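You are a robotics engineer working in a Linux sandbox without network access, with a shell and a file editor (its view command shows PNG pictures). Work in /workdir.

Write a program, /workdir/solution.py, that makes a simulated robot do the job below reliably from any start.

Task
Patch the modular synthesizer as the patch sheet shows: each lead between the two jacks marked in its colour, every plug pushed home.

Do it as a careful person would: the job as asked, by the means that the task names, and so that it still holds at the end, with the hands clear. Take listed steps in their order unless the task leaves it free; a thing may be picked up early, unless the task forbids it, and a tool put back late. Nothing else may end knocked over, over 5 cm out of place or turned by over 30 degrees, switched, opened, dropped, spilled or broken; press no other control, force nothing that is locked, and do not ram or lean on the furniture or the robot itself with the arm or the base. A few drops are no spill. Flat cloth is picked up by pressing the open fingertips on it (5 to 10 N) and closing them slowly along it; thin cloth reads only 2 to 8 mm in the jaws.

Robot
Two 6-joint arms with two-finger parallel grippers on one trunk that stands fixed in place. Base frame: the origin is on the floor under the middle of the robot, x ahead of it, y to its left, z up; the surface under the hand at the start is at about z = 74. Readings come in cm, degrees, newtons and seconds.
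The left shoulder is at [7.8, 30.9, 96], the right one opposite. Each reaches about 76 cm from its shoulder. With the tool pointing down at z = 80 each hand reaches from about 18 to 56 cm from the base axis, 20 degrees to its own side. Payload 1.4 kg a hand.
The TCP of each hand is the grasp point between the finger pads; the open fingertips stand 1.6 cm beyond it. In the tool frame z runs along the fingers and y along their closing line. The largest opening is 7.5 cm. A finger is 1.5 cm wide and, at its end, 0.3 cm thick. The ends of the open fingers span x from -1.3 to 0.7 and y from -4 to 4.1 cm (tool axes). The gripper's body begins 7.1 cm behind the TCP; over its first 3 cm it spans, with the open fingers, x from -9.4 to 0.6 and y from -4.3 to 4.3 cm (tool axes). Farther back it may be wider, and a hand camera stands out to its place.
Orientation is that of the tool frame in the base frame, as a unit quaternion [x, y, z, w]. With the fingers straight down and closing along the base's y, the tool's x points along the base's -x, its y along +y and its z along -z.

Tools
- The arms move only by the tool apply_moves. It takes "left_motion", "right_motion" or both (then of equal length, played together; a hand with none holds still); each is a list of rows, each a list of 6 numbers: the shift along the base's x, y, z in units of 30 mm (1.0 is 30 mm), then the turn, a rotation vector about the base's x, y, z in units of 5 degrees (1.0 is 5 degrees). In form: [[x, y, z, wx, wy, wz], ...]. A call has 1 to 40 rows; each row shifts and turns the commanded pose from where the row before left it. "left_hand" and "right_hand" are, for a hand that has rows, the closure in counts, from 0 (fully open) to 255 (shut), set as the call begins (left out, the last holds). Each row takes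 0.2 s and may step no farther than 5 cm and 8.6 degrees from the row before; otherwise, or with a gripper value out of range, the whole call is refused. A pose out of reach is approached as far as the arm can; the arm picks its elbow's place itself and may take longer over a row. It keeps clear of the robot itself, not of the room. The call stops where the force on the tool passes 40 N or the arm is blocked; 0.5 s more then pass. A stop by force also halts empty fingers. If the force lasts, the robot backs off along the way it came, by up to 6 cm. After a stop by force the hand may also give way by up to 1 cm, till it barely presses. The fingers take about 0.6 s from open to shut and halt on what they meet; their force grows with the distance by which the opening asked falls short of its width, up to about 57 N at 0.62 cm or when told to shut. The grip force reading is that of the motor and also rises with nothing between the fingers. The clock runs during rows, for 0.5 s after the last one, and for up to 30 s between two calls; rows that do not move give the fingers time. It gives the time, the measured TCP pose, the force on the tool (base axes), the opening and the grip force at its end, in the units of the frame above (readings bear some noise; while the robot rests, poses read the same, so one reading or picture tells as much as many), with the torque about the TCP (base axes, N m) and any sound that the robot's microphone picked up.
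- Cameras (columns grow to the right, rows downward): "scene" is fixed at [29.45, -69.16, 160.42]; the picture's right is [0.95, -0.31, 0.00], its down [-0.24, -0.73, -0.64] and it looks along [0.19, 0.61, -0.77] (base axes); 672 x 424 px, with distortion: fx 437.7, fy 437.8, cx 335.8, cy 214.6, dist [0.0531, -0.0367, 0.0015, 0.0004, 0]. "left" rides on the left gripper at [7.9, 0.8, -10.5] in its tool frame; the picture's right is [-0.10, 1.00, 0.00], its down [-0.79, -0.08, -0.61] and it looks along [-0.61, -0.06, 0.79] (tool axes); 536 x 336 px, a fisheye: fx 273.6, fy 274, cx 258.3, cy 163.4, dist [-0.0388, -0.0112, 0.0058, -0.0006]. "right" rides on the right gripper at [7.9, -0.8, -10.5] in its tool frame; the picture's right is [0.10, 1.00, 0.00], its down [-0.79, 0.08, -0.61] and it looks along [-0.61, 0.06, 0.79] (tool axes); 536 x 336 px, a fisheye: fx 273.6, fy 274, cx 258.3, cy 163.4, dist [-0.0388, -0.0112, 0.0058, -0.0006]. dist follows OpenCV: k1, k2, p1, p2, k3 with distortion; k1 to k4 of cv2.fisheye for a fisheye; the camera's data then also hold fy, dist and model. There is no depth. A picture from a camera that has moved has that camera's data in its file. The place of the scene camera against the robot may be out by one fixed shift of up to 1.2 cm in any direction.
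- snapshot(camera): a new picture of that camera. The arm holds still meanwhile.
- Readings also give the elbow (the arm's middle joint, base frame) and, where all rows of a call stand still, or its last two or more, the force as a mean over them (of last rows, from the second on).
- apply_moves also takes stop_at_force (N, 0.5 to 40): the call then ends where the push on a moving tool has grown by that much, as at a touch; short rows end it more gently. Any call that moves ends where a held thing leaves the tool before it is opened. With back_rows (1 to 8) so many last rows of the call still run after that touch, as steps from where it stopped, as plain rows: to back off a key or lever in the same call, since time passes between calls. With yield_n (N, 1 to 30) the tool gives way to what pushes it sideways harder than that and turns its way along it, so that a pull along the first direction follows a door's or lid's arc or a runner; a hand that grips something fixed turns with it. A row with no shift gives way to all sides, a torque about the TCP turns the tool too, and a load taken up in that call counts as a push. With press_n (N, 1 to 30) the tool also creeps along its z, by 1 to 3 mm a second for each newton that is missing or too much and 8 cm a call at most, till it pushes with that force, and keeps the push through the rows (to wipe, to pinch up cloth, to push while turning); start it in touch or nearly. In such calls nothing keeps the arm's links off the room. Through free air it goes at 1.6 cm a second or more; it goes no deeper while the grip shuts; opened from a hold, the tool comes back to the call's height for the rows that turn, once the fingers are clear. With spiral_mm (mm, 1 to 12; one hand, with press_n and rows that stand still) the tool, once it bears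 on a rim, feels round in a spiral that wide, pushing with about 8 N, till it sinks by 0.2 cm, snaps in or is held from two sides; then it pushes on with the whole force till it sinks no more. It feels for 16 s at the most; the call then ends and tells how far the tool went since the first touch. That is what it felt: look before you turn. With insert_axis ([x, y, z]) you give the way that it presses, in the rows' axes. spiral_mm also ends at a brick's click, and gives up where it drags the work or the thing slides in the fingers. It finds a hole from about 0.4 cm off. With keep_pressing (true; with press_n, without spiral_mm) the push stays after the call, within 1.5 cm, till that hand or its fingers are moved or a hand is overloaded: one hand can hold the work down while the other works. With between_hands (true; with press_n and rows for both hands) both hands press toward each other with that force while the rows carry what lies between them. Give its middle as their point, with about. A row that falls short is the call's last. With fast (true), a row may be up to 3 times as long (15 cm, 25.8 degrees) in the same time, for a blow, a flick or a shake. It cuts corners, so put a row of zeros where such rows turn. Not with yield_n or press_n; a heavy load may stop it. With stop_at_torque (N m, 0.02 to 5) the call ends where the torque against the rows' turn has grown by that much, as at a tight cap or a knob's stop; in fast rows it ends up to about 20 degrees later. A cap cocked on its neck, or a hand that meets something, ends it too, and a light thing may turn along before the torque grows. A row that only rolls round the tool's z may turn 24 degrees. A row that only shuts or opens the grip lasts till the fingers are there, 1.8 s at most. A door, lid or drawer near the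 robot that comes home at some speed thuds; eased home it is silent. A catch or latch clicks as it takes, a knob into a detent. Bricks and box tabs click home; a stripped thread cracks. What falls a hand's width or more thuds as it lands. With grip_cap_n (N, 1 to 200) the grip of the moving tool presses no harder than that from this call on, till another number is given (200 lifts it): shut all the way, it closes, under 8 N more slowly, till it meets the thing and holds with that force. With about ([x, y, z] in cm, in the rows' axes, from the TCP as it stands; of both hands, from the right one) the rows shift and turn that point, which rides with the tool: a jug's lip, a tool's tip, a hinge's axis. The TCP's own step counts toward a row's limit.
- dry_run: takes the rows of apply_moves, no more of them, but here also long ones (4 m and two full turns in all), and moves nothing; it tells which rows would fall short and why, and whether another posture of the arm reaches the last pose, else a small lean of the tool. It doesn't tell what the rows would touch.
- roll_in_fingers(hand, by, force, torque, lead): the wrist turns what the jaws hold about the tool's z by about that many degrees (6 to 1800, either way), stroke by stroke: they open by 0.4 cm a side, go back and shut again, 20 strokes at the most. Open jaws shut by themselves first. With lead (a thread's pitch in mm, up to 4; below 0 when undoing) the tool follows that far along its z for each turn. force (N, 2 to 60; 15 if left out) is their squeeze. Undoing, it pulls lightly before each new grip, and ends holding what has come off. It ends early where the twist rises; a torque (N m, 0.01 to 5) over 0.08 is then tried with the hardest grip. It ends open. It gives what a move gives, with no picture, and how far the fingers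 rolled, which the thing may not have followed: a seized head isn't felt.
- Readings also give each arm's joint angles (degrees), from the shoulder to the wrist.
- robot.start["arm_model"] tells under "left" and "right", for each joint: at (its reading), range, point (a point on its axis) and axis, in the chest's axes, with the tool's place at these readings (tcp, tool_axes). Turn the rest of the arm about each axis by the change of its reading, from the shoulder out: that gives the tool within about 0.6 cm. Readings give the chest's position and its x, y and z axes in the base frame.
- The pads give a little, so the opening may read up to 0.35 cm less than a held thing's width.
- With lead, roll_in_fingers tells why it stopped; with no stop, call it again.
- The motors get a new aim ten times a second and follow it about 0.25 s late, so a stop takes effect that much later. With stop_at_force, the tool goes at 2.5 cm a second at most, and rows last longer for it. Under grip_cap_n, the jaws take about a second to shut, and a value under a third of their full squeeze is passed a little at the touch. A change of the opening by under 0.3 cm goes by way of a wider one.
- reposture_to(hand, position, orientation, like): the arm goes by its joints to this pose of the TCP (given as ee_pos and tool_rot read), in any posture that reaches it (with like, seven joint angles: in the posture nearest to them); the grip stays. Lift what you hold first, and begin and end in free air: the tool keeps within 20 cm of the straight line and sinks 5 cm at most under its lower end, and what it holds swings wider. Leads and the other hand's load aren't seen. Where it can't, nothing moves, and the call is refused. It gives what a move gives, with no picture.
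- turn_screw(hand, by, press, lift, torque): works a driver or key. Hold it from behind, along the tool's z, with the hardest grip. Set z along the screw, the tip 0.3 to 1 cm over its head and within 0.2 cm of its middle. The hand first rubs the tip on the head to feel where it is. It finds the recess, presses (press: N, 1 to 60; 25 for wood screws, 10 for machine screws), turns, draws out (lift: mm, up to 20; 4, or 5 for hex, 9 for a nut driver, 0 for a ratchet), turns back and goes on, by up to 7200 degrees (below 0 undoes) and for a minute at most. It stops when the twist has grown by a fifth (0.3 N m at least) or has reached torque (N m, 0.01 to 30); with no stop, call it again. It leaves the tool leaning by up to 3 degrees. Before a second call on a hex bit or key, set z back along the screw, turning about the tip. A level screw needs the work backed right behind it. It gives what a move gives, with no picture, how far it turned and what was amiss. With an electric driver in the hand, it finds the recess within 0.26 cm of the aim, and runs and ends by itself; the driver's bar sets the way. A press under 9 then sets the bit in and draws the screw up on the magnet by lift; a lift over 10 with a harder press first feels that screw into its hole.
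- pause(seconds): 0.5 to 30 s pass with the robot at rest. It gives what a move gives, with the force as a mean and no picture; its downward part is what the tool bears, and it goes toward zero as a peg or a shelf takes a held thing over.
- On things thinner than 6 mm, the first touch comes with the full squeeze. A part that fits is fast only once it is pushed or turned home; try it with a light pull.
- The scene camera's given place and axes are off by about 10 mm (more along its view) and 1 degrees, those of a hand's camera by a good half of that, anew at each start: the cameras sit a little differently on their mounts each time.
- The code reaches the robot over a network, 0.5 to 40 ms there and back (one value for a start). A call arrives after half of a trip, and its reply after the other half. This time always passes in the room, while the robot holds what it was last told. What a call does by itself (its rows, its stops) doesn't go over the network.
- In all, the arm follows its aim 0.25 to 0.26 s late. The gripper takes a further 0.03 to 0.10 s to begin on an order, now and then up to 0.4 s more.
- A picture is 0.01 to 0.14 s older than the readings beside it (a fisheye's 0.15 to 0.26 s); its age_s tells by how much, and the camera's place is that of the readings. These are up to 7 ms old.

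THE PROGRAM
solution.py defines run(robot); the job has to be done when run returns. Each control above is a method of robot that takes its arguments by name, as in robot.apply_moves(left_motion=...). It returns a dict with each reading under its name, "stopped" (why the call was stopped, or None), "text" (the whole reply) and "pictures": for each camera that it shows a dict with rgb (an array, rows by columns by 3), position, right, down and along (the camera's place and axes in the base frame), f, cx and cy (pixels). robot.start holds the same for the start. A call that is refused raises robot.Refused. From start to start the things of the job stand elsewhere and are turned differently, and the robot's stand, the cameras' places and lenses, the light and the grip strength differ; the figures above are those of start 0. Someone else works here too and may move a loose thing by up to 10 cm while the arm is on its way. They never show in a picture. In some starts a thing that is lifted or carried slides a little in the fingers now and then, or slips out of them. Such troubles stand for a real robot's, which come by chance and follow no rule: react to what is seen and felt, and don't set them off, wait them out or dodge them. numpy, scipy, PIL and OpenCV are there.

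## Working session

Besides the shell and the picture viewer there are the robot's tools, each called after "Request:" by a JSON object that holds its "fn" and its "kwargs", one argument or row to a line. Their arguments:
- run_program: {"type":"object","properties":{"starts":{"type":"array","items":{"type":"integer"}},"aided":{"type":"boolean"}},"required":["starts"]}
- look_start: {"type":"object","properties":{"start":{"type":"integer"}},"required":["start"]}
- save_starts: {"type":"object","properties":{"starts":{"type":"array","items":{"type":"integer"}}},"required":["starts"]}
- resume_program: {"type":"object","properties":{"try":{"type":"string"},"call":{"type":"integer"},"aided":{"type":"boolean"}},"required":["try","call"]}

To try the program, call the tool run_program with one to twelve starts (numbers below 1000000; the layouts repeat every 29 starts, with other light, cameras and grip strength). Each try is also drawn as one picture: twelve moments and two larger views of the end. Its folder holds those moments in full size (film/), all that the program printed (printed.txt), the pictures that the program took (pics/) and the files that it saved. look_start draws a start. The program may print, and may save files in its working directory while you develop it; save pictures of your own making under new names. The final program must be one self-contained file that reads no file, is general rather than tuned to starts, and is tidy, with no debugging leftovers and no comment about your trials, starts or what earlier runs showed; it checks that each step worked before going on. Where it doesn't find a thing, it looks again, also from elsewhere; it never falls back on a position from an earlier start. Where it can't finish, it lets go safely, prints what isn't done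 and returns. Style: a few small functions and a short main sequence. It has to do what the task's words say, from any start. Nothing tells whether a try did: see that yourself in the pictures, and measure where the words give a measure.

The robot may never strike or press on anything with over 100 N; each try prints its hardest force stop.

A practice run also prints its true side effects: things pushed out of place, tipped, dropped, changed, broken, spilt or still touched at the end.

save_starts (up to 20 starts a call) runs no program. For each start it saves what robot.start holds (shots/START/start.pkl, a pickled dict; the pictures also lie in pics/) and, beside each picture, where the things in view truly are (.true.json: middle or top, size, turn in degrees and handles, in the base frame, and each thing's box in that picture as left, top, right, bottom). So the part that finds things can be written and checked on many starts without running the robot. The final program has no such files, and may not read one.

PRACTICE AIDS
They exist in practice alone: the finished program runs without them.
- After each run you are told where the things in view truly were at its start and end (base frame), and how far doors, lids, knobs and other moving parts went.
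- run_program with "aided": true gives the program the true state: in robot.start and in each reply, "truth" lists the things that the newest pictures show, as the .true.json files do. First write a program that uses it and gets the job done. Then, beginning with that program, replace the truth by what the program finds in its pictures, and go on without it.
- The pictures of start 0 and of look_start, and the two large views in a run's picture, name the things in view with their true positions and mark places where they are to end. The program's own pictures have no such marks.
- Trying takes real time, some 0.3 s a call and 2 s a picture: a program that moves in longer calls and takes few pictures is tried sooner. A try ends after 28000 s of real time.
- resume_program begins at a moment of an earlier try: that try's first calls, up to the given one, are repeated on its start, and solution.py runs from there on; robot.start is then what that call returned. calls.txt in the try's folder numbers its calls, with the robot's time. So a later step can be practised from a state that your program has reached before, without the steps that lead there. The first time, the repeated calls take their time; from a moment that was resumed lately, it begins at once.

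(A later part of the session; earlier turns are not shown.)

Request:
{"fn": "run_program", "kwargs": {
  "starts": [8,9,11,12,14,16,18,20,22,25,89,93],
  "aided": true
}}

```text
start 8: the program ran to its end; ended at 799 s after 460 calls; force stops 0; side effects: none; picture: runs/029_start8/film.png
truly, at the start (base frame, cm): red patch lead middle [31.5, 54.0, 75.2]; red plug middle [46.1, 56.1, 75.6], turned -90.0 degrees; red plug middle [46.1, 51.9, 75.6], turned -90.0 degrees; blue patch lead middle [31.1, -5.9, 75.2]; blue plug middle [45.8, -4.3, 75.6], turned -92.0 degrees; blue plug middle [45.6, -8.5, 75.6], turned -92.0 degrees; yellow patch lead middle [31.5, 45.6, 75.2]; yellow plug middle [46.1, 47.7, 75.6], turned -90.0 degrees; yellow plug middle [46.1, 43.5, 75.6], turned -90.0 degrees; green patch lead middle [31.5, 62.4, 75.2]; green plug middle [46.1, 64.5, 75.6], turned -90.0 degrees; green plug middle [46.1, 60.3, 75.6], turned -90.0 degrees; purple patch lead middle [30.6, -22.7, 75.2]; purple plug middle [45.3, -21.1, 75.6], turned -92.0 degrees; purple plug middle [45.1, -25.3, 75.6], turned -92.0 degrees; orange patch lead middle [30.9, -14.3, 75.2]
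truly, at the end (base frame, cm): red patch lead middle [32.1, 34.8, 88.4]; red plug middle [43.5, 30.8, 83.4], turned -45.0 degrees; red plug middle [44.0, 36.6, 83.4], turned -101.0 degrees; blue patch lead middle [33.0, 24.3, 88.2]; blue plug middle [42.0, 13.5, 83.4], turned -93.0 degrees; blue plug middle [43.7, 33.7, 83.4], turned -138.0 degrees; yellow patch lead middle [27.6, 24.8, 86.0]; yellow plug middle [38.7, 19.6, 80.8], turned -44.0 degrees; yellow plug middle [39.5, 28.2, 80.7], turned -87.0 degrees; green patch lead middle [31.0, 23.5, 88.4]; green plug middle [42.5, 19.3, 83.4], turned -76.0 degrees; green plug middle [42.7, 22.1, 83.4], turned -93.0 degrees; purple patch lead middle [26.9, 13.8, 86.8]; purple plug middle [37.8, 8.0, 80.7], turned -99.0 degrees; purple plug middle [38.5, 16.7, 80.7], turned 112.0 degrees; orange patch lead middle [29.8, 8.9, 87.5]
Every lead is patched and home.
real time 1280 s, cpu 31 s

start 9: the program ran to its end; ended at 939 s after 559 calls; force stops 0; side effects: none; picture: runs/029_start9/film.png
truly, at the start (base frame, cm): red patch lead middle [35.6, 48.7, 75.2]; red plug middle [50.1, 51.0, 75.6], turned -89.0 degrees; red plug middle [50.2, 46.9, 75.6], turned -89.0 degrees; blue patch lead middle [36.7, -11.4, 75.2]; blue plug middle [51.4, -9.9, 75.6], turned -92.0 degrees; blue plug middle [51.2, -14.1, 75.6], turned -92.0 degrees; yellow patch lead middle [35.7, 40.3, 75.2]; yellow plug middle [50.3, 42.6, 75.6], turned -89.0 degrees; yellow plug middle [50.3, 38.5, 75.6], turned -89.0 degrees; green patch lead middle [35.4, 57.1, 75.2]; green plug middle [50.0, 59.5, 75.6], turned -89.0 degrees; green plug middle [50.1, 55.3, 75.6], turned -89.0 degrees; purple patch lead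 middle [36.1, -28.2, 75.2]; purple plug middle [50.8, -26.6, 75.6], turned -92.0 degrees; purple plug middle [50.7, -30.8, 75.6], turned -92.0 degrees; orange patch lead middle [36.4, -19.8, 75.2]
truly, at the end (base frame, cm): red patch lead middle [35.8, 27.4, 88.3]; red plug middle [47.6, 24.9, 83.4], turned -38.0 degrees; red plug middle [47.5, 30.7, 83.4], turned -90.0 degrees; blue patch lead middle [37.7, 17.4, 88.2]; blue plug middle [47.7, 7.5, 83.4], turned -87.0 degrees; blue plug middle [47.5, 27.8, 83.4], turned -129.0 degrees; yellow patch lead middle [32.3, 17.5, 85.8]; yellow plug middle [43.8, 13.3, 80.8], turned -51.0 degrees; yellow plug middle [43.8, 21.9, 80.7], turned -83.0 degrees; green patch lead middle [35.7, 14.7, 88.8]; green plug middle [47.6, 13.3, 83.4], turned -73.0 degrees; green plug middle [47.6, 16.2, 83.4], turned -86.0 degrees; purple patch lead middle [32.4, 6.0, 85.6]; purple plug middle [43.9, 1.7, 80.7], turned -103.0 degrees; purple plug middle [43.9, 10.3, 80.7], turned -157.0 degrees; orange patch lead middle [36.0, 1.7, 87.3]
the green plug is not where it was
the green plug is not where it was
the green plug is not where it was
no loose green plug is to be seen
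the green plug is not where it was
the green plug is not where it was
the green plug is not where it was
no loose green plug is to be seen
the green plug is not where it was
Every lead is patched and home.
real time 1497 s, cpu 47 s

start 11: the program ran to its end; ended at 630 s after 374 calls; force stops 0; side effects: none; picture: runs/029_start11/film.png
truly, at the start (base frame, cm): red patch lead middle [31.5, 39.0, 75.2]; red plug middle [46.1, 41.1, 75.6], turned -90.0 degrees; red plug middle [46.1, 36.9, 75.6], turned -90.0 degrees; blue patch lead middle [30.5, -22.3, 75.2]; blue plug middle [44.9, -19.1, 75.6], turned -85.0 degrees; blue plug middle [45.2, -23.3, 75.6], turned -85.0 degrees; yellow patch lead middle [31.5, 30.6, 75.2]; yellow plug middle [46.1, 32.7, 75.6], turned -90.0 degrees; yellow plug middle [46.1, 28.5, 75.6], turned -90.0 degrees; green patch lead middle [31.5, 47.4, 75.2]; green plug middle [46.1, 49.5, 75.6], turned -90.0 degrees; green plug middle [46.1, 45.3, 75.6], turned -90.0 degrees; purple patch lead middle [31.8, -39.1, 75.2]; purple plug middle [46.2, -35.8, 75.6], turned -85.0 degrees; purple plug middle [46.5, -40.0, 75.6], turned -85.0 degrees; orange patch lead middle [31.1, -30.7, 75.2]
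truly, at the end (base frame, cm): red patch lead middle [32.1, 16.3, 88.3]; red plug middle [44.0, 14.6, 83.4], turned -40.0 degrees; red plug middle [43.6, 20.4, 83.4], turned -85.0 degrees; blue patch lead middle [34.9, 6.5, 88.2]; blue plug middle [45.3, -2.7, 83.5], turned -93.0 degrees; blue plug middle [43.8, 17.5, 83.4], turned -116.0 degrees; yellow patch lead middle [29.3, 6.1, 85.9]; yellow plug middle [41.1, 2.8, 80.7], turned -50.0 degrees; yellow plug middle [40.5, 11.4, 80.7], turned -82.0 degrees; green patch lead middle [32.9, 4.7, 88.7]; green plug middle [44.9, 3.0, 83.4], turned -74.0 degrees; green plug middle [44.7, 5.9, 83.4], turned -76.0 degrees; purple patch lead middle [30.2, -5.2, 86.2]; purple plug middle [42.0, -8.8, 80.7], turned -87.0 degrees; purple plug middle [41.4, -0.2, 80.7], turned -120.0 degrees; orange patch lead middle [34.0, -9.0, 88.4]
Every lead is patched and home.
real time 1068 s, cpu 27 s

start 12: the program ran to its end; ended at 2055 s after 1153 calls; force stops 0; side effects: none; picture: runs/029_start12/film.png
truly, at the start (base frame, cm): red patch lead middle [36.5, 54.0, 75.2]; red plug middle [51.1, 56.1, 75.6], turned -90.0 degrees; red plug middle [51.1, 51.9, 75.6], turned -90.0 degrees; blue patch lead middle [35.5, -5.6, 75.2]; blue plug middle [50.2, -3.8, 75.6], turned -91.0 degrees; blue plug middle [50.1, -8.0, 75.6], turned -91.0 degrees; yellow patch lead middle [36.5, 45.6, 75.2]; yellow plug middle [51.1, 47.7, 75.6], turned -90.0 degrees; yellow plug middle [51.1, 43.5, 75.6], turned -90.0 degrees; green patch lead middle [36.5, 62.4, 75.2]; green plug middle [51.1, 64.5, 75.6], turned -90.0 degrees; green plug middle [51.1, 60.3, 75.6], turned -90.0 degrees; purple patch lead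 middle [35.3, -22.4, 75.2]; purple plug middle [49.9, -20.6, 75.6], turned -91.0 degrees; purple plug middle [49.8, -24.8, 75.6], turned -91.0 degrees; orange patch lead middle [35.4, -14.0, 75.2]
truly, at the end (base frame, cm): red patch lead middle [38.0, 31.8, 88.5]; red plug middle [49.9, 30.0, 83.4], turned -33.0 degrees; red plug middle [49.6, 35.8, 83.4], turned -79.0 degrees; blue patch lead middle [39.0, 7.5, 81.5]; blue plug middle [51.6, -0.6, 74.7], turned -102.0 degrees; blue plug middle [51.0, 12.7, 83.4], turned -55.0 degrees; yellow patch lead middle [35.1, 21.6, 85.2]; yellow plug middle [46.9, 18.2, 80.8], turned -48.0 degrees; yellow plug middle [46.4, 26.9, 80.7], turned -83.0 degrees; green patch lead middle [38.0, 29.6, 81.5]; green plug middle [42.6, 48.7, 75.6], turned -20.0 degrees; green plug middle [50.5, 21.3, 83.4], turned -61.0 degrees; purple patch lead middle [35.2, -4.2, 75.3]; purple plug middle [44.7, -17.7, 75.6], turned -76.0 degrees; purple plug middle [43.0, 16.9, 74.7], turned 147.0 degrees; orange patch lead middle [40.9, 4.0, 80.5]
the purple plug does not find its jack
the purple plug does not find its jack
the purple plug does not find its jack
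the purple plug does not find its jack
the purple plug did not stay in its jack
the purple plug is not where it was
the purple plug is not where it was
the purple plug is not where it was
the blue plug is not where it was
the blue plug is not where it was
the blue plug is not where it was
the blue plug is not where it was
the blue plug is not where it was
no loose blue plug is to be seen
the orange plug does not find its jack
the orange plug is not where it was
the orange plug is not where it was
the orange plug is not where it was
the orange plug is not where it was
the orange plug is not where it was
no loose orange plug is to be seen
the green plug is not where it was
the green plug is not where it was
too many steps have failed
Not patched: purple, blue, orange, green
real time 2823 s, cpu 96 s

start 14: the program ran to its end; ended at 663 s after 386 calls; force stops 0; side effects: none; picture: runs/029_start14/film.png
truly, at the start (base frame, cm): red patch lead middle [31.5, 39.0, 75.2]; red plug middle [46.1, 41.1, 75.6], turned -90.0 degrees; red plug middle [46.1, 36.9, 75.6], turned -90.0 degrees; blue patch lead middle [31.6, -21.1, 75.2]; blue plug middle [45.9, -17.6, 75.6], turned -84.0 degrees; blue plug middle [46.3, -21.8, 75.6], turned -84.0 degrees; yellow patch lead middle [31.5, 30.6, 75.2]; yellow plug middle [46.1, 32.7, 75.6], turned -90.0 degrees; yellow plug middle [46.1, 28.5, 75.6], turned -90.0 degrees; green patch lead middle [31.5, 47.4, 75.2]; green plug middle [46.1, 49.5, 75.6], turned -90.0 degrees; green plug middle [46.1, 45.3, 75.6], turned -90.0 degrees; purple patch lead middle [33.2, -37.9, 75.2]; purple plug middle [47.6, -34.4, 75.6], turned -84.0 degrees; purple plug middle [48.0, -38.5, 75.6], turned -84.0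 degrees; orange patch lead middle [32.4, -29.5, 75.2]
truly, at the end (base frame, cm): red patch lead middle [32.4, 18.2, 88.2]; red plug middle [44.2, 15.5, 83.4], turned -36.0 degrees; red plug middle [44.1, 21.3, 83.4], turned -83.0 degrees; blue patch lead middle [34.6, 8.0, 88.1]; blue plug middle [44.7, -1.8, 83.4], turned -104.0 degrees; blue plug middle [44.1, 18.4, 83.4], turned -133.0 degrees; yellow patch lead middle [29.2, 8.2, 86.3]; yellow plug middle [40.8, 3.8, 80.7], turned -99.0 degrees; yellow plug middle [40.5, 12.5, 80.7], turned -91.0 degrees; green patch lead middle [32.6, 5.6, 87.6]; green plug middle [44.5, 3.9, 83.4], turned -59.0 degrees; green plug middle [44.4, 6.8, 83.4], turned -75.0 degrees; purple patch lead middle [29.4, -3.6, 86.0]; purple plug middle [41.1, -7.7, 80.7], turned -88.0 degrees; purple plug middle [40.8, 0.9, 80.7], turned -145.0 degrees; orange patch lead middle [33.1, -7.8, 88.2]
Every lead is patched and home.
real time 1152 s, cpu 28 s

start 16: the program ran to its end; ended at 715 s after 407 calls; force stops 0; side effects: none; picture: runs/029_start16/film.png
truly, at the start (base frame, cm): red patch lead middle [36.5, 54.0, 75.2]; red plug middle [51.1, 56.1, 75.6], turned -90.0 degrees; red plug middle [51.1, 51.9, 75.6], turned -90.0 degrees; blue patch lead middle [35.2, -7.3, 75.2]; blue plug middle [49.5, -3.9, 75.6], turned -85.0 degrees; blue plug middle [49.9, -8.1, 75.6], turned -85.0 degrees; yellow patch lead middle [36.5, 45.6, 75.2]; yellow plug middle [51.1, 47.7, 75.6], turned -90.0 degrees; yellow plug middle [51.1, 43.5, 75.6], turned -90.0 degrees; green patch lead middle [36.5, 62.4, 75.2]; green plug middle [51.1, 64.5, 75.6], turned -90.0 degrees; green plug middle [51.1,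 60.3, 75.6], turned -90.0 degrees; purple patch lead middle [36.7, -24.0, 75.2]; purple plug middle [51.0, -20.6, 75.6], turned -85.0 degrees; purple plug middle [51.4, -24.8, 75.6], turned -85.0 degrees; orange patch lead middle [35.9, -15.6, 75.2]
truly, at the end (base frame, cm): red patch lead middle [32.4, 33.3, 87.8]; red plug middle [44.1, 30.4, 83.4], turned -49.0 degrees; red plug middle [44.1, 36.2, 83.4], turned -92.0 degrees; blue patch lead middle [34.2, 23.2, 87.8]; blue plug middle [43.9, 13.1, 83.4], turned -97.0 degrees; blue plug middle [44.1, 33.3, 83.4], turned -132.0 degrees; yellow patch lead middle [28.7, 23.1, 86.0]; yellow plug middle [40.2, 18.9, 80.7], turned -35.0 degrees; yellow plug middle [40.3, 27.5, 80.7], turned -78.0 degrees; green patch lead middle [32.1, 21.9, 88.1]; green plug middle [43.9, 18.8, 83.4], turned -87.0 degrees; green plug middle [44.0, 21.7, 83.4], turned -88.0 degrees; purple patch lead middle [28.6, 11.9, 85.5]; purple plug middle [40.1, 7.3, 80.7], turned -103.0 degrees; purple plug middle [40.2, 16.0, 80.7], turned -142.0 degrees; orange patch lead middle [32.1, 7.6, 88.2]
the yellow plug is not where it was
Every lead is patched and home.
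real time 1242 s, cpu 29 s

start 18: the program ran to its end; ended at 704 s after 396 calls; force stops 0; side effects: none; picture: runs/029_start18/film.png
truly, at the start (base frame, cm): red patch lead middle [31.5, 49.0, 75.2]; red plug middle [46.1, 51.1, 75.6], turned -90.0 degrees; red plug middle [46.1, 46.9, 75.6], turned -90.0 degrees; blue patch lead middle [33.3, -12.0, 75.2]; blue plug middle [47.8, -9.6, 75.6], turned -89.0 degrees; blue plug middle [47.9, -13.8, 75.6], turned -89.0 degrees; yellow patch lead middle [31.5, 40.6, 75.2]; yellow plug middle [46.1, 42.7, 75.6], turned -90.0 degrees; yellow plug middle [46.1, 38.5, 75.6], turned -90.0 degrees; green patch lead middle [31.5, 57.4, 75.2]; green plug middle [46.1, 59.5, 75.6], turned -90.0 degrees; green plug middle [46.1, 55.3, 75.6], turned -90.0 degrees; purple patch lead middle [33.7, -28.8, 75.2]; purple plug middle [48.2, -26.4, 75.6], turned -89.0 degrees; purple plug middle [48.3, -30.6, 75.6], turned -89.0 degrees; orange patch lead middle [33.5, -20.4, 75.2]
truly, at the end (base frame, cm): red patch lead middle [27.4, 26.7, 88.1]; red plug middle [39.2, 24.8, 83.4], turned -32.0 degrees; red plug middle [39.0, 30.6, 83.4], turned -85.0 degrees; blue patch lead middle [29.7, 17.1, 88.4]; blue plug middle [39.9, 7.4, 83.4], turned -95.0 degrees; blue plug middle [39.1, 27.7, 83.4], turned -123.0 degrees; yellow patch lead middle [24.5, 16.5, 87.1]; yellow plug middle [35.9, 13.1, 80.7], turned 74.0 degrees; yellow plug middle [35.6, 21.7, 80.7], turned -82.0 degrees; green patch lead middle [27.7, 13.8, 88.3]; green plug middle [39.6, 13.2, 83.4], turned -88.0 degrees; green plug middle [39.5, 16.1, 83.4], turned -79.0 degrees; purple patch lead middle [24.9, 6.2, 87.0];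 purple plug middle [36.3, 1.5, 80.7], turned -88.0 degrees; purple plug middle [36.0, 10.2, 80.7], turned 114.0 degrees; orange patch lead middle [28.3, 1.4, 87.7]
Every lead is patched and home.
real time 1284 s, cpu 27 s

start 20: the program ran to its end; ended at 735 s after 418 calls; force stops 0; side effects: none; picture: runs/029_start20/film.png
truly, at the start (base frame, cm): red patch lead middle [37.0, 54.0, 75.2]; red plug middle [51.5, 56.0, 75.6], turned -90.0 degrees; red plug middle [51.5, 51.8, 75.6], turned -90.0 degrees; blue patch lead middle [36.5, -5.6, 75.2]; blue plug middle [51.1, -3.5, 75.6], turned -90.0 degrees; blue plug middle [51.1, -7.7, 75.6], turned -90.0 degrees; yellow patch lead middle [36.9, 45.6, 75.2]; yellow plug middle [51.5, 47.6, 75.6], turned -90.0 degrees; yellow plug middle [51.5, 43.4, 75.6], turned -90.0 degrees; green patch lead middle [36.9, 62.4, 75.2]; green plug middle [51.6, 64.4, 75.6], turned -90.0 degrees; green plug middle [51.5, 60.3, 75.6], turned -90.0 degrees; purple patch lead middle [36.5, -22.4, 75.2]; purple plug middle [51.1, -20.3, 75.6], turned -90.0 degrees; purple plug middle [51.1, -24.5, 75.6], turned -90.0 degrees; orange patch lead middle [36.5, -14.0, 75.2]
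truly, at the end (base frame, cm): red patch lead middle [36.9, 30.6, 88.3]; red plug middle [48.9, 29.6, 83.4], turned -17.0 degrees; red plug middle [48.1, 35.3, 83.4], turned -88.0 degrees; blue patch lead middle [40.0, 21.0, 88.0]; blue plug middle [51.0, 12.3, 83.4], turned -71.0 degrees; blue plug middle [48.4, 32.4, 83.4], turned -103.0 degrees; yellow patch lead middle [34.6, 20.4, 85.8]; yellow plug middle [46.6, 17.6, 80.7], turned -45.0 degrees; yellow plug middle [45.5, 26.2, 80.7], turned -83.0 degrees; green patch lead middle [38.2, 19.4, 88.2]; green plug middle [50.3, 18.0, 83.4], turned -72.0 degrees; green plug middle [49.9, 20.9, 83.4], turned -73.0 degrees; purple patch lead middle [36.0, 9.4, 85.5]; purple plug middle [48.0, 6.1, 80.7], turned -116.0 degrees; purple plug middle [46.9, 14.7, 80.8], turned -138.0 degrees; orange patch lead middle [40.1, 4.7, 88.6]
Every lead is patched and home.
real time 1259 s, cpu 29 s

start 22: the program ran to its end; ended at 740 s after 404 calls; force stops 0; side effects: none; picture: runs/029_start22/film.png
truly, at the start (base frame, cm): red patch lead middle [31.5, 59.0, 75.2]; red plug middle [46.1, 61.1, 75.6], turned -90.0 degrees; red plug middle [46.1, 56.9, 75.6], turned -90.0 degrees; blue patch lead middle [34.2, -0.2, 75.2]; blue plug middle [48.9, 1.5, 75.6], turned -91.0 degrees; blue plug middle [48.8, -2.7, 75.6], turned -91.0 degrees; yellow patch lead middle [31.5, 50.6, 75.2]; yellow plug middle [46.1, 52.7, 75.6], turned -90.0 degrees; yellow plug middle [46.1, 48.5, 75.6], turned -90.0 degrees; green patch lead middle [31.5, 67.4, 75.2]; green plug middle [46.1, 69.5, 75.6], turned -90.0 degrees; green plug middle [46.1, 65.3, 75.6], turned -90.0 degrees; purple patch lead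 middle [33.8, -17.0, 75.2]; purple plug middle [48.4, -15.3, 75.6], turned -91.0 degrees; purple plug middle [48.3, -19.5, 75.6], turned -91.0 degrees; orange patch lead middle [34.0, -8.6, 75.2]
truly, at the end (base frame, cm): red patch lead middle [27.0, 37.2, 87.9]; red plug middle [38.9, 35.5, 83.4], turned -33.0 degrees; red plug middle [38.5, 41.2, 83.4], turned -80.0 degrees; blue patch lead middle [29.5, 27.5, 88.1]; blue plug middle [39.9, 18.1, 83.4], turned -97.0 degrees; blue plug middle [38.7, 38.3, 83.4], turned -130.0 degrees; yellow patch lead middle [24.2, 26.9, 86.6]; yellow plug middle [35.8, 23.7, 80.7], turned 80.0 degrees; yellow plug middle [35.3, 32.3, 80.7], turned -89.0 degrees; green patch lead middle [27.6, 26.4, 88.3]; green plug middle [39.6, 23.9, 83.4], turned -79.0 degrees; green plug middle [39.4, 26.8, 83.4], turned -86.0 degrees; purple patch lead middle [25.0, 16.7, 87.3]; purple plug middle [36.5, 12.1, 80.7], turned -88.0 degrees; purple plug middle [36.0, 20.8, 80.7], turned 108.0 degrees; orange patch lead middle [28.5, 11.8, 87.7]
Every lead is patched and home.
real time 1257 s, cpu 27 s

start 25: the program ran to its end; ended at 679 s after 383 calls; force stops 0; side effects: none; picture: runs/029_start25/film.png
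truly, at the start (base frame, cm): red patch lead middle [36.5, 44.0, 75.2]; red plug middle [51.1, 46.1, 75.6], turned -90.0 degrees; red plug middle [51.1, 41.9, 75.6], turned -90.0 degrees; blue patch lead middle [36.5, -15.6, 75.2]; blue plug middle [51.1, -13.5, 75.6], turned -90.0 degrees; blue plug middle [51.1, -17.7, 75.6], turned -90.0 degrees; yellow patch lead middle [36.5, 35.6, 75.2]; yellow plug middle [51.1, 37.7, 75.6], turned -90.0 degrees; yellow plug middle [51.1, 33.5, 75.6], turned -90.0 degrees; green patch lead middle [36.5, 52.4, 75.2]; green plug middle [51.1, 54.5, 75.6], turned -90.0 degrees; green plug middle [51.1, 50.3, 75.6], turned -90.0 degrees; purple patch lead middle [36.5, -32.4, 75.2]; purple plug middle [51.1, -30.3, 75.6], turned -90.0 degrees; purple plug middle [51.1, -34.5, 75.6], turned -90.0 degrees; orange patch lead middle [36.5, -24.0, 75.2]
truly, at the end (base frame, cm): red patch lead middle [39.0, 20.4, 88.0]; red plug middle [50.9, 19.7, 83.4], turned -7.0 degrees; red plug middle [50.1, 25.5, 83.4], turned -74.0 degrees; blue patch lead middle [42.1, 11.0, 88.1]; blue plug middle [53.2, 2.5, 83.4], turned -59.0 degrees; blue plug middle [50.5, 22.6, 83.4], turned -93.0 degrees; yellow patch lead middle [36.7, 10.5, 85.7]; yellow plug middle [48.7, 7.7, 80.7], turned -40.0 degrees; yellow plug middle [47.5, 16.3, 80.7], turned -80.0 degrees; green patch lead middle [40.4, 8.4, 87.9]; green plug middle [52.4, 8.2, 83.4], turned -41.0 degrees; green plug middle [52.0, 11.1, 83.4], turned -60.0 degrees; purple patch lead middle [38.2, -0.1, 85.2]; purple plug middle [50.2, -3.8, 80.7], turned -123.0 degrees; purple plug middle [49.0, 4.8, 80.7], turned 178.0 degrees; orange patch lead middle [42.3, -4.0, 87.3]
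Every lead is patched and home.
real time 1203 s, cpu 29 s

start 89: the program ran to its end; ended at 942 s after 493 calls; force stops 0; side effects: none; picture: runs/029_start89/film.png
truly, at the start (base frame, cm): red patch lead middle [28.2, 48.4, 75.2]; red plug middle [42.7, 51.1, 75.6], turned -88.0 degrees; red plug middle [42.8, 46.9, 75.6], turned -88.0 degrees; blue patch lead middle [26.8, -12.9, 75.2]; blue plug middle [41.1, -9.3, 75.6], turned -84.0 degrees; blue plug middle [41.5, -13.5, 75.6], turned -84.0 degrees; yellow patch lead middle [28.5, 40.0, 75.2]; yellow plug middle [43.0, 42.7, 75.6], turned -88.0 degrees; yellow plug middle [43.2, 38.5, 75.6], turned -88.0 degrees; green patch lead middle [27.9, 56.8, 75.2]; green plug middle [42.4, 59.5, 75.6], turned -88.0 degrees; green plug middle [42.5, 55.3, 75.6], turned -88.0 degrees; purple patch lead middle [28.4, -29.6, 75.2]; purple plug middle [42.8, -26.0, 75.6], turned -84.0 degrees; purple plug middle [43.2, -30.2, 75.6], turned -84.0 degrees; orange patch lead middle [27.6, -21.2, 75.2]
truly, at the end (base frame, cm): red patch lead middle [22.8, 26.9, 89.3]; red plug middle [34.2, 24.7, 83.4], turned 76.0 degrees; red plug middle [34.4, 30.4, 83.4], turned -92.0 degrees; blue patch lead middle [24.0, 17.9, 88.7]; blue plug middle [33.3, 7.3, 83.4], turned -103.0 degrees; blue plug middle [34.3, 27.5, 83.4], turned -154.0 degrees; yellow patch lead middle [18.9, 18.1, 87.4]; yellow plug middle [29.8, 13.3, 80.7], turned 114.0 degrees; yellow plug middle [30.2, 21.9, 80.7], turned -95.0 degrees; green patch lead middle [22.0, 15.4, 89.9]; green plug middle [33.6, 13.1, 83.4], turned 23.0 degrees; green plug middle [33.7, 16.0, 83.4], turned -96.0 degrees; purple patch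 lead middle [18.6, 6.7, 88.4]; purple plug middle [29.3, 1.7, 80.7], turned -97.0 degrees; purple plug middle [29.7, 10.3, 80.7], turned 58.0 degrees; orange patch lead middle [21.5, 2.6, 89.2]
Every lead is patched and home.
real time 1809 s, cpu 29 s

start 93: the program ran to its end; ended at 918 s after 487 calls; force stops 0; side effects: none; picture: runs/029_start93/film.png
truly, at the start (base frame, cm): red patch lead middle [26.5, 59.0, 75.2]; red plug middle [41.1, 61.1, 75.6], turned -90.0 degrees; red plug middle [41.1, 56.9, 75.6], turned -90.0 degrees; blue patch lead middle [29.6, -1.7, 75.2]; blue plug middle [44.1, 0.6, 75.6], turned -89.0 degrees; blue plug middle [44.2, -3.6, 75.6], turned -89.0 degrees; yellow patch lead middle [26.5, 50.6, 75.2]; yellow plug middle [41.1, 52.7, 75.6], turned -90.0 degrees; yellow plug middle [41.1, 48.5, 75.6], turned -90.0 degrees; green patch lead middle [26.5, 67.4, 75.2]; green plug middle [41.1, 69.5, 75.6], turned -90.0 degrees; green plug middle [41.1, 65.3, 75.6], turned -90.0 degrees; purple patch lead middle [29.8, -18.5, 75.2]; purple plug middle [44.4, -16.2, 75.6], turned -89.0 degrees; purple plug middle [44.4, -20.4, 75.6], turned -89.0 degrees; orange patch lead middle [29.7, -10.1, 75.2]
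truly, at the end (base frame, cm): red patch lead middle [25.6, 37.7, 89.1]; red plug middle [37.0, 35.4, 83.4], turned 50.0 degrees; red plug middle [37.4, 41.2, 83.4], turned -86.0 degrees; blue patch lead middle [26.9, 28.8, 89.0]; blue plug middle [35.8, 18.1, 83.4], turned -104.0 degrees; blue plug middle [37.2, 38.3, 83.4], turned -110.0 degrees; yellow patch lead middle [21.7, 28.8, 87.8]; yellow plug middle [32.4, 24.1, 80.7], turned 100.0 degrees; yellow plug middle [33.1, 32.7, 80.7], turned -95.0 degrees; green patch lead middle [24.7, 26.9, 89.9]; green plug middle [36.2, 23.8, 83.4], turned -15.0 degrees; green plug middle [36.4, 26.7, 83.4], turned -97.0 degrees; purple patch lead middle [20.8, 17.8, 87.6]; purple plug middle [31.6, 12.5, 80.7], turned -101.0 degrees; purple plug middle [32.2, 21.2, 80.7], turned 72.0 degrees; orange patch lead middle [23.8, 13.7, 89.0]
Every lead is patched and home.
real time 1645 s, cpu 29 s
```

```bash
cd /workdir; python3 summ.py runs/029_start{12,9} | cut -c1-330; python3 summ.py runs/029_start{8,11,14,16,18,20,22,25,89,93} | grep -E "runs|~|RELAY|TROUBLE|share|\| \||!!|s0|NOP|p\(.*, -?[13]" | cut -c1-220
```

```text
runs/029_start12
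    yellow 2 [15] (3,24,h1) L r0 p(0, 0) a0.7 z0.9 p49 T4 d-0.3 d0.9 | 24N
    yellow 4 [44] (4,27,h34) L r-5 p(0, 0) a0.8 z0.9 p49 T4 d0.7 ~~~d0.9 | 20N
   TROUBLE the purple plug does not find its jack [77] (-3,-46,h-0) R r50 p(0, 0) a0.1 z1.0 p49 T0 d0.2 ~~~s0.6 d0.1 T0 d-0.1 d0.3 ~~~d0.1 T0 s0.5 d0.2 d0.6 ~~~s0.6 d0.2 T0 d0.7 T0 s0.6 d0.1 ~~~s0.6 d0.6 T0 d-0.1 d-0.0 ~~~s0.6 d0.4 T0 s0.6 d0.2 d-0.0 ~~~d-0.0
   TROUBLE the purple plug does not find its jack [180] (-10,-42,h93) R r50 p(0, 0) RELAY right margin [194] (-4,-47,h23) R r50 p(0, 0) a-0.3 z1.1 p48 T0 d0.3 ~~~d0.4 T0 d0.2 ~~~d0.3 T0 d-0.2 d0.3 ~~~d0.3 T0 d0.4 ~~~d0.4 T0 d0.5 ~~~d0.4 T0 d0.4 ~~~d0.3 T0 d0.3 ~~~d0.4
   TROUBLE the purple plug does not find its jack [310] (-3,-48,h71) R r50 p(0, 0) a-0.5 z1.2 p49 T0 d0.5 ~~~d0.6 T0 d0.5 ~~~d0.6 T0 d0.6 ~~~d0.5 T0 d0.5 ~~~d0.5 T0 d-0.4 d0.5 ~~~d0.5 T0 d-0.2 d0.4 ~~~d0.6 T0 d-0.2 d0.5 ~~~d0.5
   TROUBLE the purple plug does not find its jack [426] (-3,-49,h99) R r50 p(0, 0) a0.1 z1.0 p49 s0.6 T0 s0.6 d-0.1 ~~~s0.5 d-0.1 T0 d-0.3 d-0.0 ~~~d-0.1 T0 d-0.3 d-0.0 ~~~d0.0 T0 d0.6 d0.1 ~~~s0.6 d-0.0 T0 d0.2 ~~~d-0.0 T0 s0.6 d0.1 ~~~s0.5 d-0.0 T0 d0.0 d-0.1 ~~~s0.6 d-0.1
   TROUBLE the purple plug did not stay in its jack [541] (-12,-41,h55) R r50 p(0, 0) a-0.1 z1.0 p49 T0 s0.6 d-0.1 ~~~d-0.0 T0 d-0.2 d0.1 ~~~s0.6 d-0.1 T0 s0.6 d-0.3 s0.5 d0.0 ~~~s0.5 d0.1 T0 s0.6 d-0.2 d0.1 ~~~d-0.0 T0 d0.1 d0.0 ~~~d0.1 T0 d0.1 d0.2 ~~~d0.5 |
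   CHECK purple 6 gone 
   TROUBLE the purple plug is not where it was [640] (-8,-42,h0) L r-20 p(0, -15) share0.00
   TROUBLE the purple plug is not where it was [653] (-8,-42,h-0) L r-20 p(0, -15) share0.00
   TROUBLE the purple plug is not where it was [666] (-8,-42,h-0) L r-20 p(0, -15) share0.00
    blue 13 [675] (-1,-29,h0) L r-30 p(0, 0) a1.2 z1.0 p49 T8 d0.9 | | 20N
   TROUBLE the blue plug is not where it was [715] (-0,-26,h-11) L r0 p(0, 0) share0.00
   TROUBLE the blue plug is not where it was [728] (-0,-26,h-12) L r0 p(0, 0) share0.00
   TROUBLE the blue plug is not where it was [741] (-0,-26,h-12) L r0 p(0, 0) share0.00
   TROUBLE the blue plug is not where it was [765] (-2,-29,h5) L r0 p(0, 0) RELAY right margin share0.00
   TROUBLE the blue plug is not where it was [790] (-2,-29,h5) L r0 p(0, 0) RELAY right margin share0.00
   TROUBLE no loose blue plug is to be seen 
    red 8 [821] (3,32,h1) L r0 p(0, 0) a0.9 z1.0 p48 T4 d0.9 | 27N
    red 10 [850] (6,36,h40) L r0 p(0, 0) a0.8 z0.9 p49 T2 d1.0 | 20N
   TROUBLE the orange plug does not find its jack [879] (-2,-38,h9) R r55 p(0, 0) a1.1 z1.0 p49 T0 NOPANEL d1.6 d-0.2 ~~~d-0.2 T0 d-0.2 ~~~d-0.2 T0 d-0.2 ~~~d-0.3 T0 d-0.3 d-0.2 ~~~d-0.2 T0 d-0.3 ~~~d-0.3 T2 d-0.2 ~d-0.1 T0 NOPANEL ~d-0.2
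   TROUBLE the orange plug is not where it was [989] (-2,-37,h-10) L r-35 p(-5, 0) share0.00
   TROUBLE the orange plug is not where it was [1002] (-2,-37,h-10) L r-35 p(-5, 0) share0.00
    orange 15 [1015] (-0,-40,h13) R r55 p(0, 0) a1.3 z1.0 p49 T0 NOPANEL d2.0 d-0.1 ~~d0.8 | 24N
   TROUBLE the orange plug is not where it was [1050] (-1,-33,h-78) L r-30 p(0, 15) share0.00
   CHECK orange 15 gone 
   TROUBLE the orange plug is not where it was [1063] (-1,-33,h-79) L r-35 p(0, 15) share0.00
   TROUBLE the orange plug is not where it was [1076] (-1,-33,h-79) L r-35 p(0, 15) share0.00
   TROUBLE no loose orange plug is to be seen 
    green 11 [1106] (4,41,h1) L r-30 p(0, 0) a0.6 z0.9 p48 T4 d-0.4 d0.9 | 20N
   TROUBLE the green plug is not where it was [1136] (-4,27,h71) L r-30 p(0, -30) share0.26
   TROUBLE the green plug is not where it was [1147] (-4,27,h71) L r-30 p(0, -30) share0.34
runs/029_start9
    yellow 2 [15] (3,24,h-0) L r0 p(0, 0) a1.1 z0.9 p50 T4 d0.7 ~~~d0.8 | 20N
    yellow 4 [47] (4,28,h29) L r0 p(0, 0) a0.8 z1.0 p49 T4 d0.7 ~~~d0.9 | 20N
    purple 6 [78] (4,-41,h-3) R r15 p(0, 0) a0.2 z1.0 p48 T2 d1.1 | 16N 20N
    purple 5 [108] (1,-40,h-48) R r30 p(0, 0) a0.1 z1.0 p49 T0 d1.2 | 16N 20N
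    blue 13 [134] (4,-25,h-3) L r-15 p(0, 0) a1.0 z1.0 p49 T4 d0.8 | | 16N 20N
    blue 9 [171] (5,-28,h-42) L r0 p(0, 15) share0.60 a0.8 z1.2 p50 T0 d-0.1 ~d0.9 | 20N
    red 8 [204] (3,32,h-0) L r0 p(0, 0) a0.9 z0.9 p50 T0 d-0.3 d0.9 | 20N
    red 10 [229] (5,35,h39) L r0 p(0, 0) a1.0 z0.9 p49 T0 d-0.2 ~d0.9 | 16N 20N
    orange 15 [260] (4,-33,h-5) R r25 p(0, 0) a1.5 z1.0 p50 T0 d1.0 | 16N 20N
    orange 14 [285] (4,-35,h-47) L r-20 p(0, 0) a1.1 z0.9 p48 T6 d0.7 ~~~d0.7 T6 d-0.2 ~~~d0.7 | 20N
    green 11 [333] (3,41,h-0) L r-5 p(0, 0) a0.7 z1.0 p49 T0 d1.0 | 16N 20N
   TROUBLE the green plug is not where it was [362] (-3,28,h62) L r-10 p(0, -30) share0.37
   TROUBLE the green plug is not where it was [373] (-3,28,h63) L r-10 p(0, -30) share0.28
   TROUBLE the green plug is not where it was [384] (-3,28,h62) L r-10 p(0, -30) share0.28
   TROUBLE no loose green plug is to be seen 
   TROUBLE the green plug is not where it was [415] (-3,28,h63) L r-10 p(0, -30) share0.21
   TROUBLE the green plug is not where it was [426] (-3,28,h63) L r-10 p(0, -30) share0.19
   TROUBLE the green plug is not where it was [437] (-3,28,h63) L r-10 p(0, -30) share0.40
   TROUBLE no loose green plug is to be seen 
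   TROUBLE the green plug is not where it was [468] (-3,28,h63) L r-10 p(0, -30) share0.50
    green 12 [479] (-3,28,h63) L r-10 p(0, -30) share0.63 a2.0 z0.6 p52 T6 d0.2 d-0.1 ~d0.9 T8 d-0.2 d0.3 ~~~d-0.1 T8 d-0.1 ~~~d-0.1 T8 d-0.1 ~~~d-0.1 T8 d1.1 | 16N 20N
runs/029_start8
    yellow 2 [15] (2,23,h1) L r0 p(0, -15) share0.62 a0.8 z0.9 p47 T6 d0.7 ~~~d0.7 T6 d-0.4 d0.7 ~~~d0.7 T6 d-0.3 d0.7 ~~~d0.7 T6 d0.7 ~~~d0.7 T6 d-0.2 ~~~d-0.2 T4 d-0.2 ~~~d0.7 | 24N
    purple 6 [131] (7,-42,h-0) L r0 p(-5, 0) a1.0 z1.0 p49 T6 d0.1 ~d1.1 | | 16N 20N
    green 12 [427] (-5,27,h66) L r0 p(0, -30) a1.4 z1.0 p49 T4 d0.3 ~d1.1 | 20N
runs/029_start11
    orange 14 [212] (1,-35,h-44) R r5 p(0, 0) a0.5 z1.0 p48 T0 d-0.2 d0.0 ~d1.0 | 16N 20N
    green 11 [300] (5,41,h1) L r-10 p(0, 0) a1.1 z0.9 p49 T4 d-0.3 d0.9 | | 16N 20N
    green 12 [336] (-3,30,h67) L r-10 p(0, -15) a1.1 z0.9 p50 T0 d0.1 ~~~d1.9 | 16N 20N
runs/029_start14
    yellow 4 [44] (2,25,h32) L r0 p(0, -15) a1.0 z0.9 p48 T6 d0.0 ~d0.9 | 27N
    purple 5 [107] (1,-40,h-47) R r5 p(0, 0) a0.2 z1.0 p48 T2 d0.3 ~d1.2 | 16N 20N
    blue 13 [137] (1,-23,h4) R r15 p(0, 0) a0.8 z0.9 p48 T4 d0.1 ~d1.0 | 20N
    red 10 [222] (5,35,h37) L r0 p(0, 0) a0.7 z0.9 p48 T0 d-0.4 d-0.0 ~~~d1.1 | 16N 20N
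    orange 15 [257] (2,-32,h3) R r0 p(0, 0) a0.9 z0.9 p49 T0 d-0.1 ~d1.1 | 20N
    orange 14 [285] (3,-35,h-39) R r10 p(0, 0) a1.1 z0.9 p48 T4 d0.8 ~~~d0.9 | 16N 20N
    green 11 [318] (3,40,h-2) L r-10 p(0, 0) a1.2 z0.9 p49 T4 d0.1 ~d1.0 | 24N
    green 12 [346] (-4,27,h65) L r-15 p(0, -30) share0.62 a2.1 z0.9 p50 T10 d-0.2 d0.8 | | 16N 20N
runs/029_start16
    yellow 2 [15] (7,23,h-3) L r0 p(0, 0) a1.1 z0.9 p49 T6 d0.0 ~d0.8 | 24N
   TROUBLE the yellow plug is not where it was [43] (2,23,h23) L r0 p(0, -30) share0.48
    yellow 4 [54] (2,23,h23) L r0 p(0, -30) share0.67 a0.3 z0.9 p49 T2 d1.0 | 20N
    purple 6 [83] (8,-41,h3) R r15 p(0, 0) a0.6 z0.9 p49 T4 d0.1 ~~~d1.2 | 16N 20N
    blue 9 [173] (3,-23,h-32) L r0 p(0, 30) a1.8 z1.0 p49 T8 d1.0 | | 16N 20N
    red 8 [209] (7,32,h-2) L r0 p(0, 0) a1.1 z0.9 p49 T0 d-0.3 d-0.0 ~d1.0 | 20N
    orange 15 [272] (7,-33,h2) L r-5 p(0, 0) a0.7 z0.9 p49 T0 d-0.0 ~d1.0 | 20N
    orange 14 [305] (0,-30,h-39) L r0 p(0, 0) a1.1 z0.9 p49 T2 d-0.1 ~d0.9 | 20N
    green 12 [363] (2,29,h52) L r0 p(0, -15) a1.5 z0.6 p49 T6 d0.1 ~~~d0.1 T4 d-0.4 d0.1 ~~d1.0 | 20N
runs/029_start18
    yellow 4 [40] (4,24,h22) L r0 p(0, -15) a0.7 z1.0 p49 T4 d0.3 ~d1.1 | 20N
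    purple 6 twist [84] (8,-42,h-1) R r0 p(0, 0) a1.1 z0.9 p49 T6 d1.0 | | 16N 20N
    blue 9 [198] (3,-24,h-29) L r0 p(10, 15) a1.2 z1.2 p52 T0 d1.6 d1.2 | 20N
    green 12 [364] (-2,27,h61) L r0 p(10, -30) a1.5 z1.1 p48 T4 d1.0 | 24N
runs/029_start20
    blue 13 [131] (-1,-23,h-4) L r-20 p(0, 0) a0.8 z0.9 p48 T6 d0.9 | | 20N
    orange 15 [202] (-2,-31,h-4) L r-30 p(0, 0) a0.9 z0.9 p49 T6 NOPANEL d1.0 | 20N
    orange 14 [231] (-1,-34,h-50) L r-25 p(0, 0) a1.0 z0.9 p48 T8 d-0.3 d0.8 ~~~d0.8 | | 20N
    green 11 [331] (7,41,h-4) L r-15 p(0, 0) a0.9 z0.9 p48 T6 d0.9 | | 16N 20N
    green 12 [370] (1,29,h59) L r-15 p(0, -15) a1.5 z0.7 p51 T6 d0.5 d0.6 ~~~d0.6 T2 d0.5 ~d1.0 | 20N
runs/029_start22
    yellow 4 [41] (9,27,h25) L r0 p(0, -15) a0.7 z0.9 p49 T4 d0.0 ~d0.8 | 24N
    blue 9 [200] (3,-23,h-30) L r0 p(0, 30) a1.6 z1.0 p50 T4 d1.0 | 20N
    green 12 [370] (1,29,h59) L r0 p(0, -15) a1.5 z0.6 p48 T6 d0.0 ~~d0.9 | 24N
runs/029_start25
    purple 6 [79] (-6,-39,h-2) R r35 p(0, 0) a0.7 z1.0 p49 T4 d0.3 ~d1.2 | 16N 20N
    purple 5 [109] (-6,-39,h-51) R r40 p(0, 0) a0.0 z0.9 p49 T0 d0.3 ~d1.8 | 16N 20N
    blue 13 [139] (-4,-23,h-1) L r-35 p(-5, 0) a0.7 z1.1 p48 T4 d0.1 ~~~d1.3 | 16N 20N
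    orange 14 [230] (-3,-35,h-50) R r50 p(0, 0) a1.2 z1.0 p49 T6 d0.8 ~~~d0.8 | 16N 20N
    green 11 [319] (5,41,h-1) L r-25 p(0, 0) a0.5 z1.0 p48 T4 d0.1 ~~d0.9 | 20N
    green 12 [350] (2,29,h65) L r-30 p(0, -15) a0.6 z1.0 p48 T4 d1.0 | 20N
runs/029_start89
    yellow 2 [15] (9,24,h0) L r0 p(0, 0) a0.8 z0.9 p49 T4 d0.1 ~d0.8 | 20N
    yellow 4 [42] (9,28,h27) L r0 p(0, -15) a1.2 z1.0 p50 T6 d0.1 ~d0.9 | 24N
    blue 9 [203] (7,-25,h-34) L r0 p(0, 15) a1.4 z0.9 p49 T4 d0.9 | | 20N
    red 8 twist [320] (8,33,h0) L r0 p(0, 0) a0.9 z0.9 p49 T0 d0.1 ~d1.1 | 20N
    green 12 [426] (4,29,h-4) L r0 p(0, 0) RELAY left margin a1.6 z0.6 p53 T0 d0.0 ~~~d0.0 T4 d1.1 | 20N
runs/029_start93
    yellow 2 [15] (4,23,h2) L r0 p(-5, 0) a0.9 z1.0 p49 T4 d-0.0 ~d0.9 | 24N
    yellow 4 [43] (4,27,h25) L r0 p(0, 0) a0.8 z1.0 p49 T4 d0.1 ~d0.8 | 20N
    purple 6 twist [95] (12,-41,h2) L r0 p(0, 0) a0.6 z1.4 p48 T4 d0.1 ~d1.0 | 20N
    purple 5 [126] (5,-37,h-41) L r0 p(0, 0) a-0.1 z1.3 p49 T0 d0.2 ~d1.9 | 24N
    blue 9 [214] (2,-23,h-34) L r0 p(0, 30) a1.7 z0.9 p50 T6 d0.8 | | 16N 20N
    red 8 [253] (3,32,h1) L r0 p(0, 0) a1.1 z1.0 p49 T0 d-0.3 d-0.1 ~d1.0 | 20N
    green 11 twist [401] (2,40,h1) L r0 p(0, 0) a0.7 z1.0 p48 T0 d-0.3 d0.2 ~d1.2 | 16N 20N
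    green 12 [431] (2,28,h-2) L r0 p(0, 0) RELAY left margin a0.7 z1.0 p48 T0 d2.0 d2.0 | 20N
```

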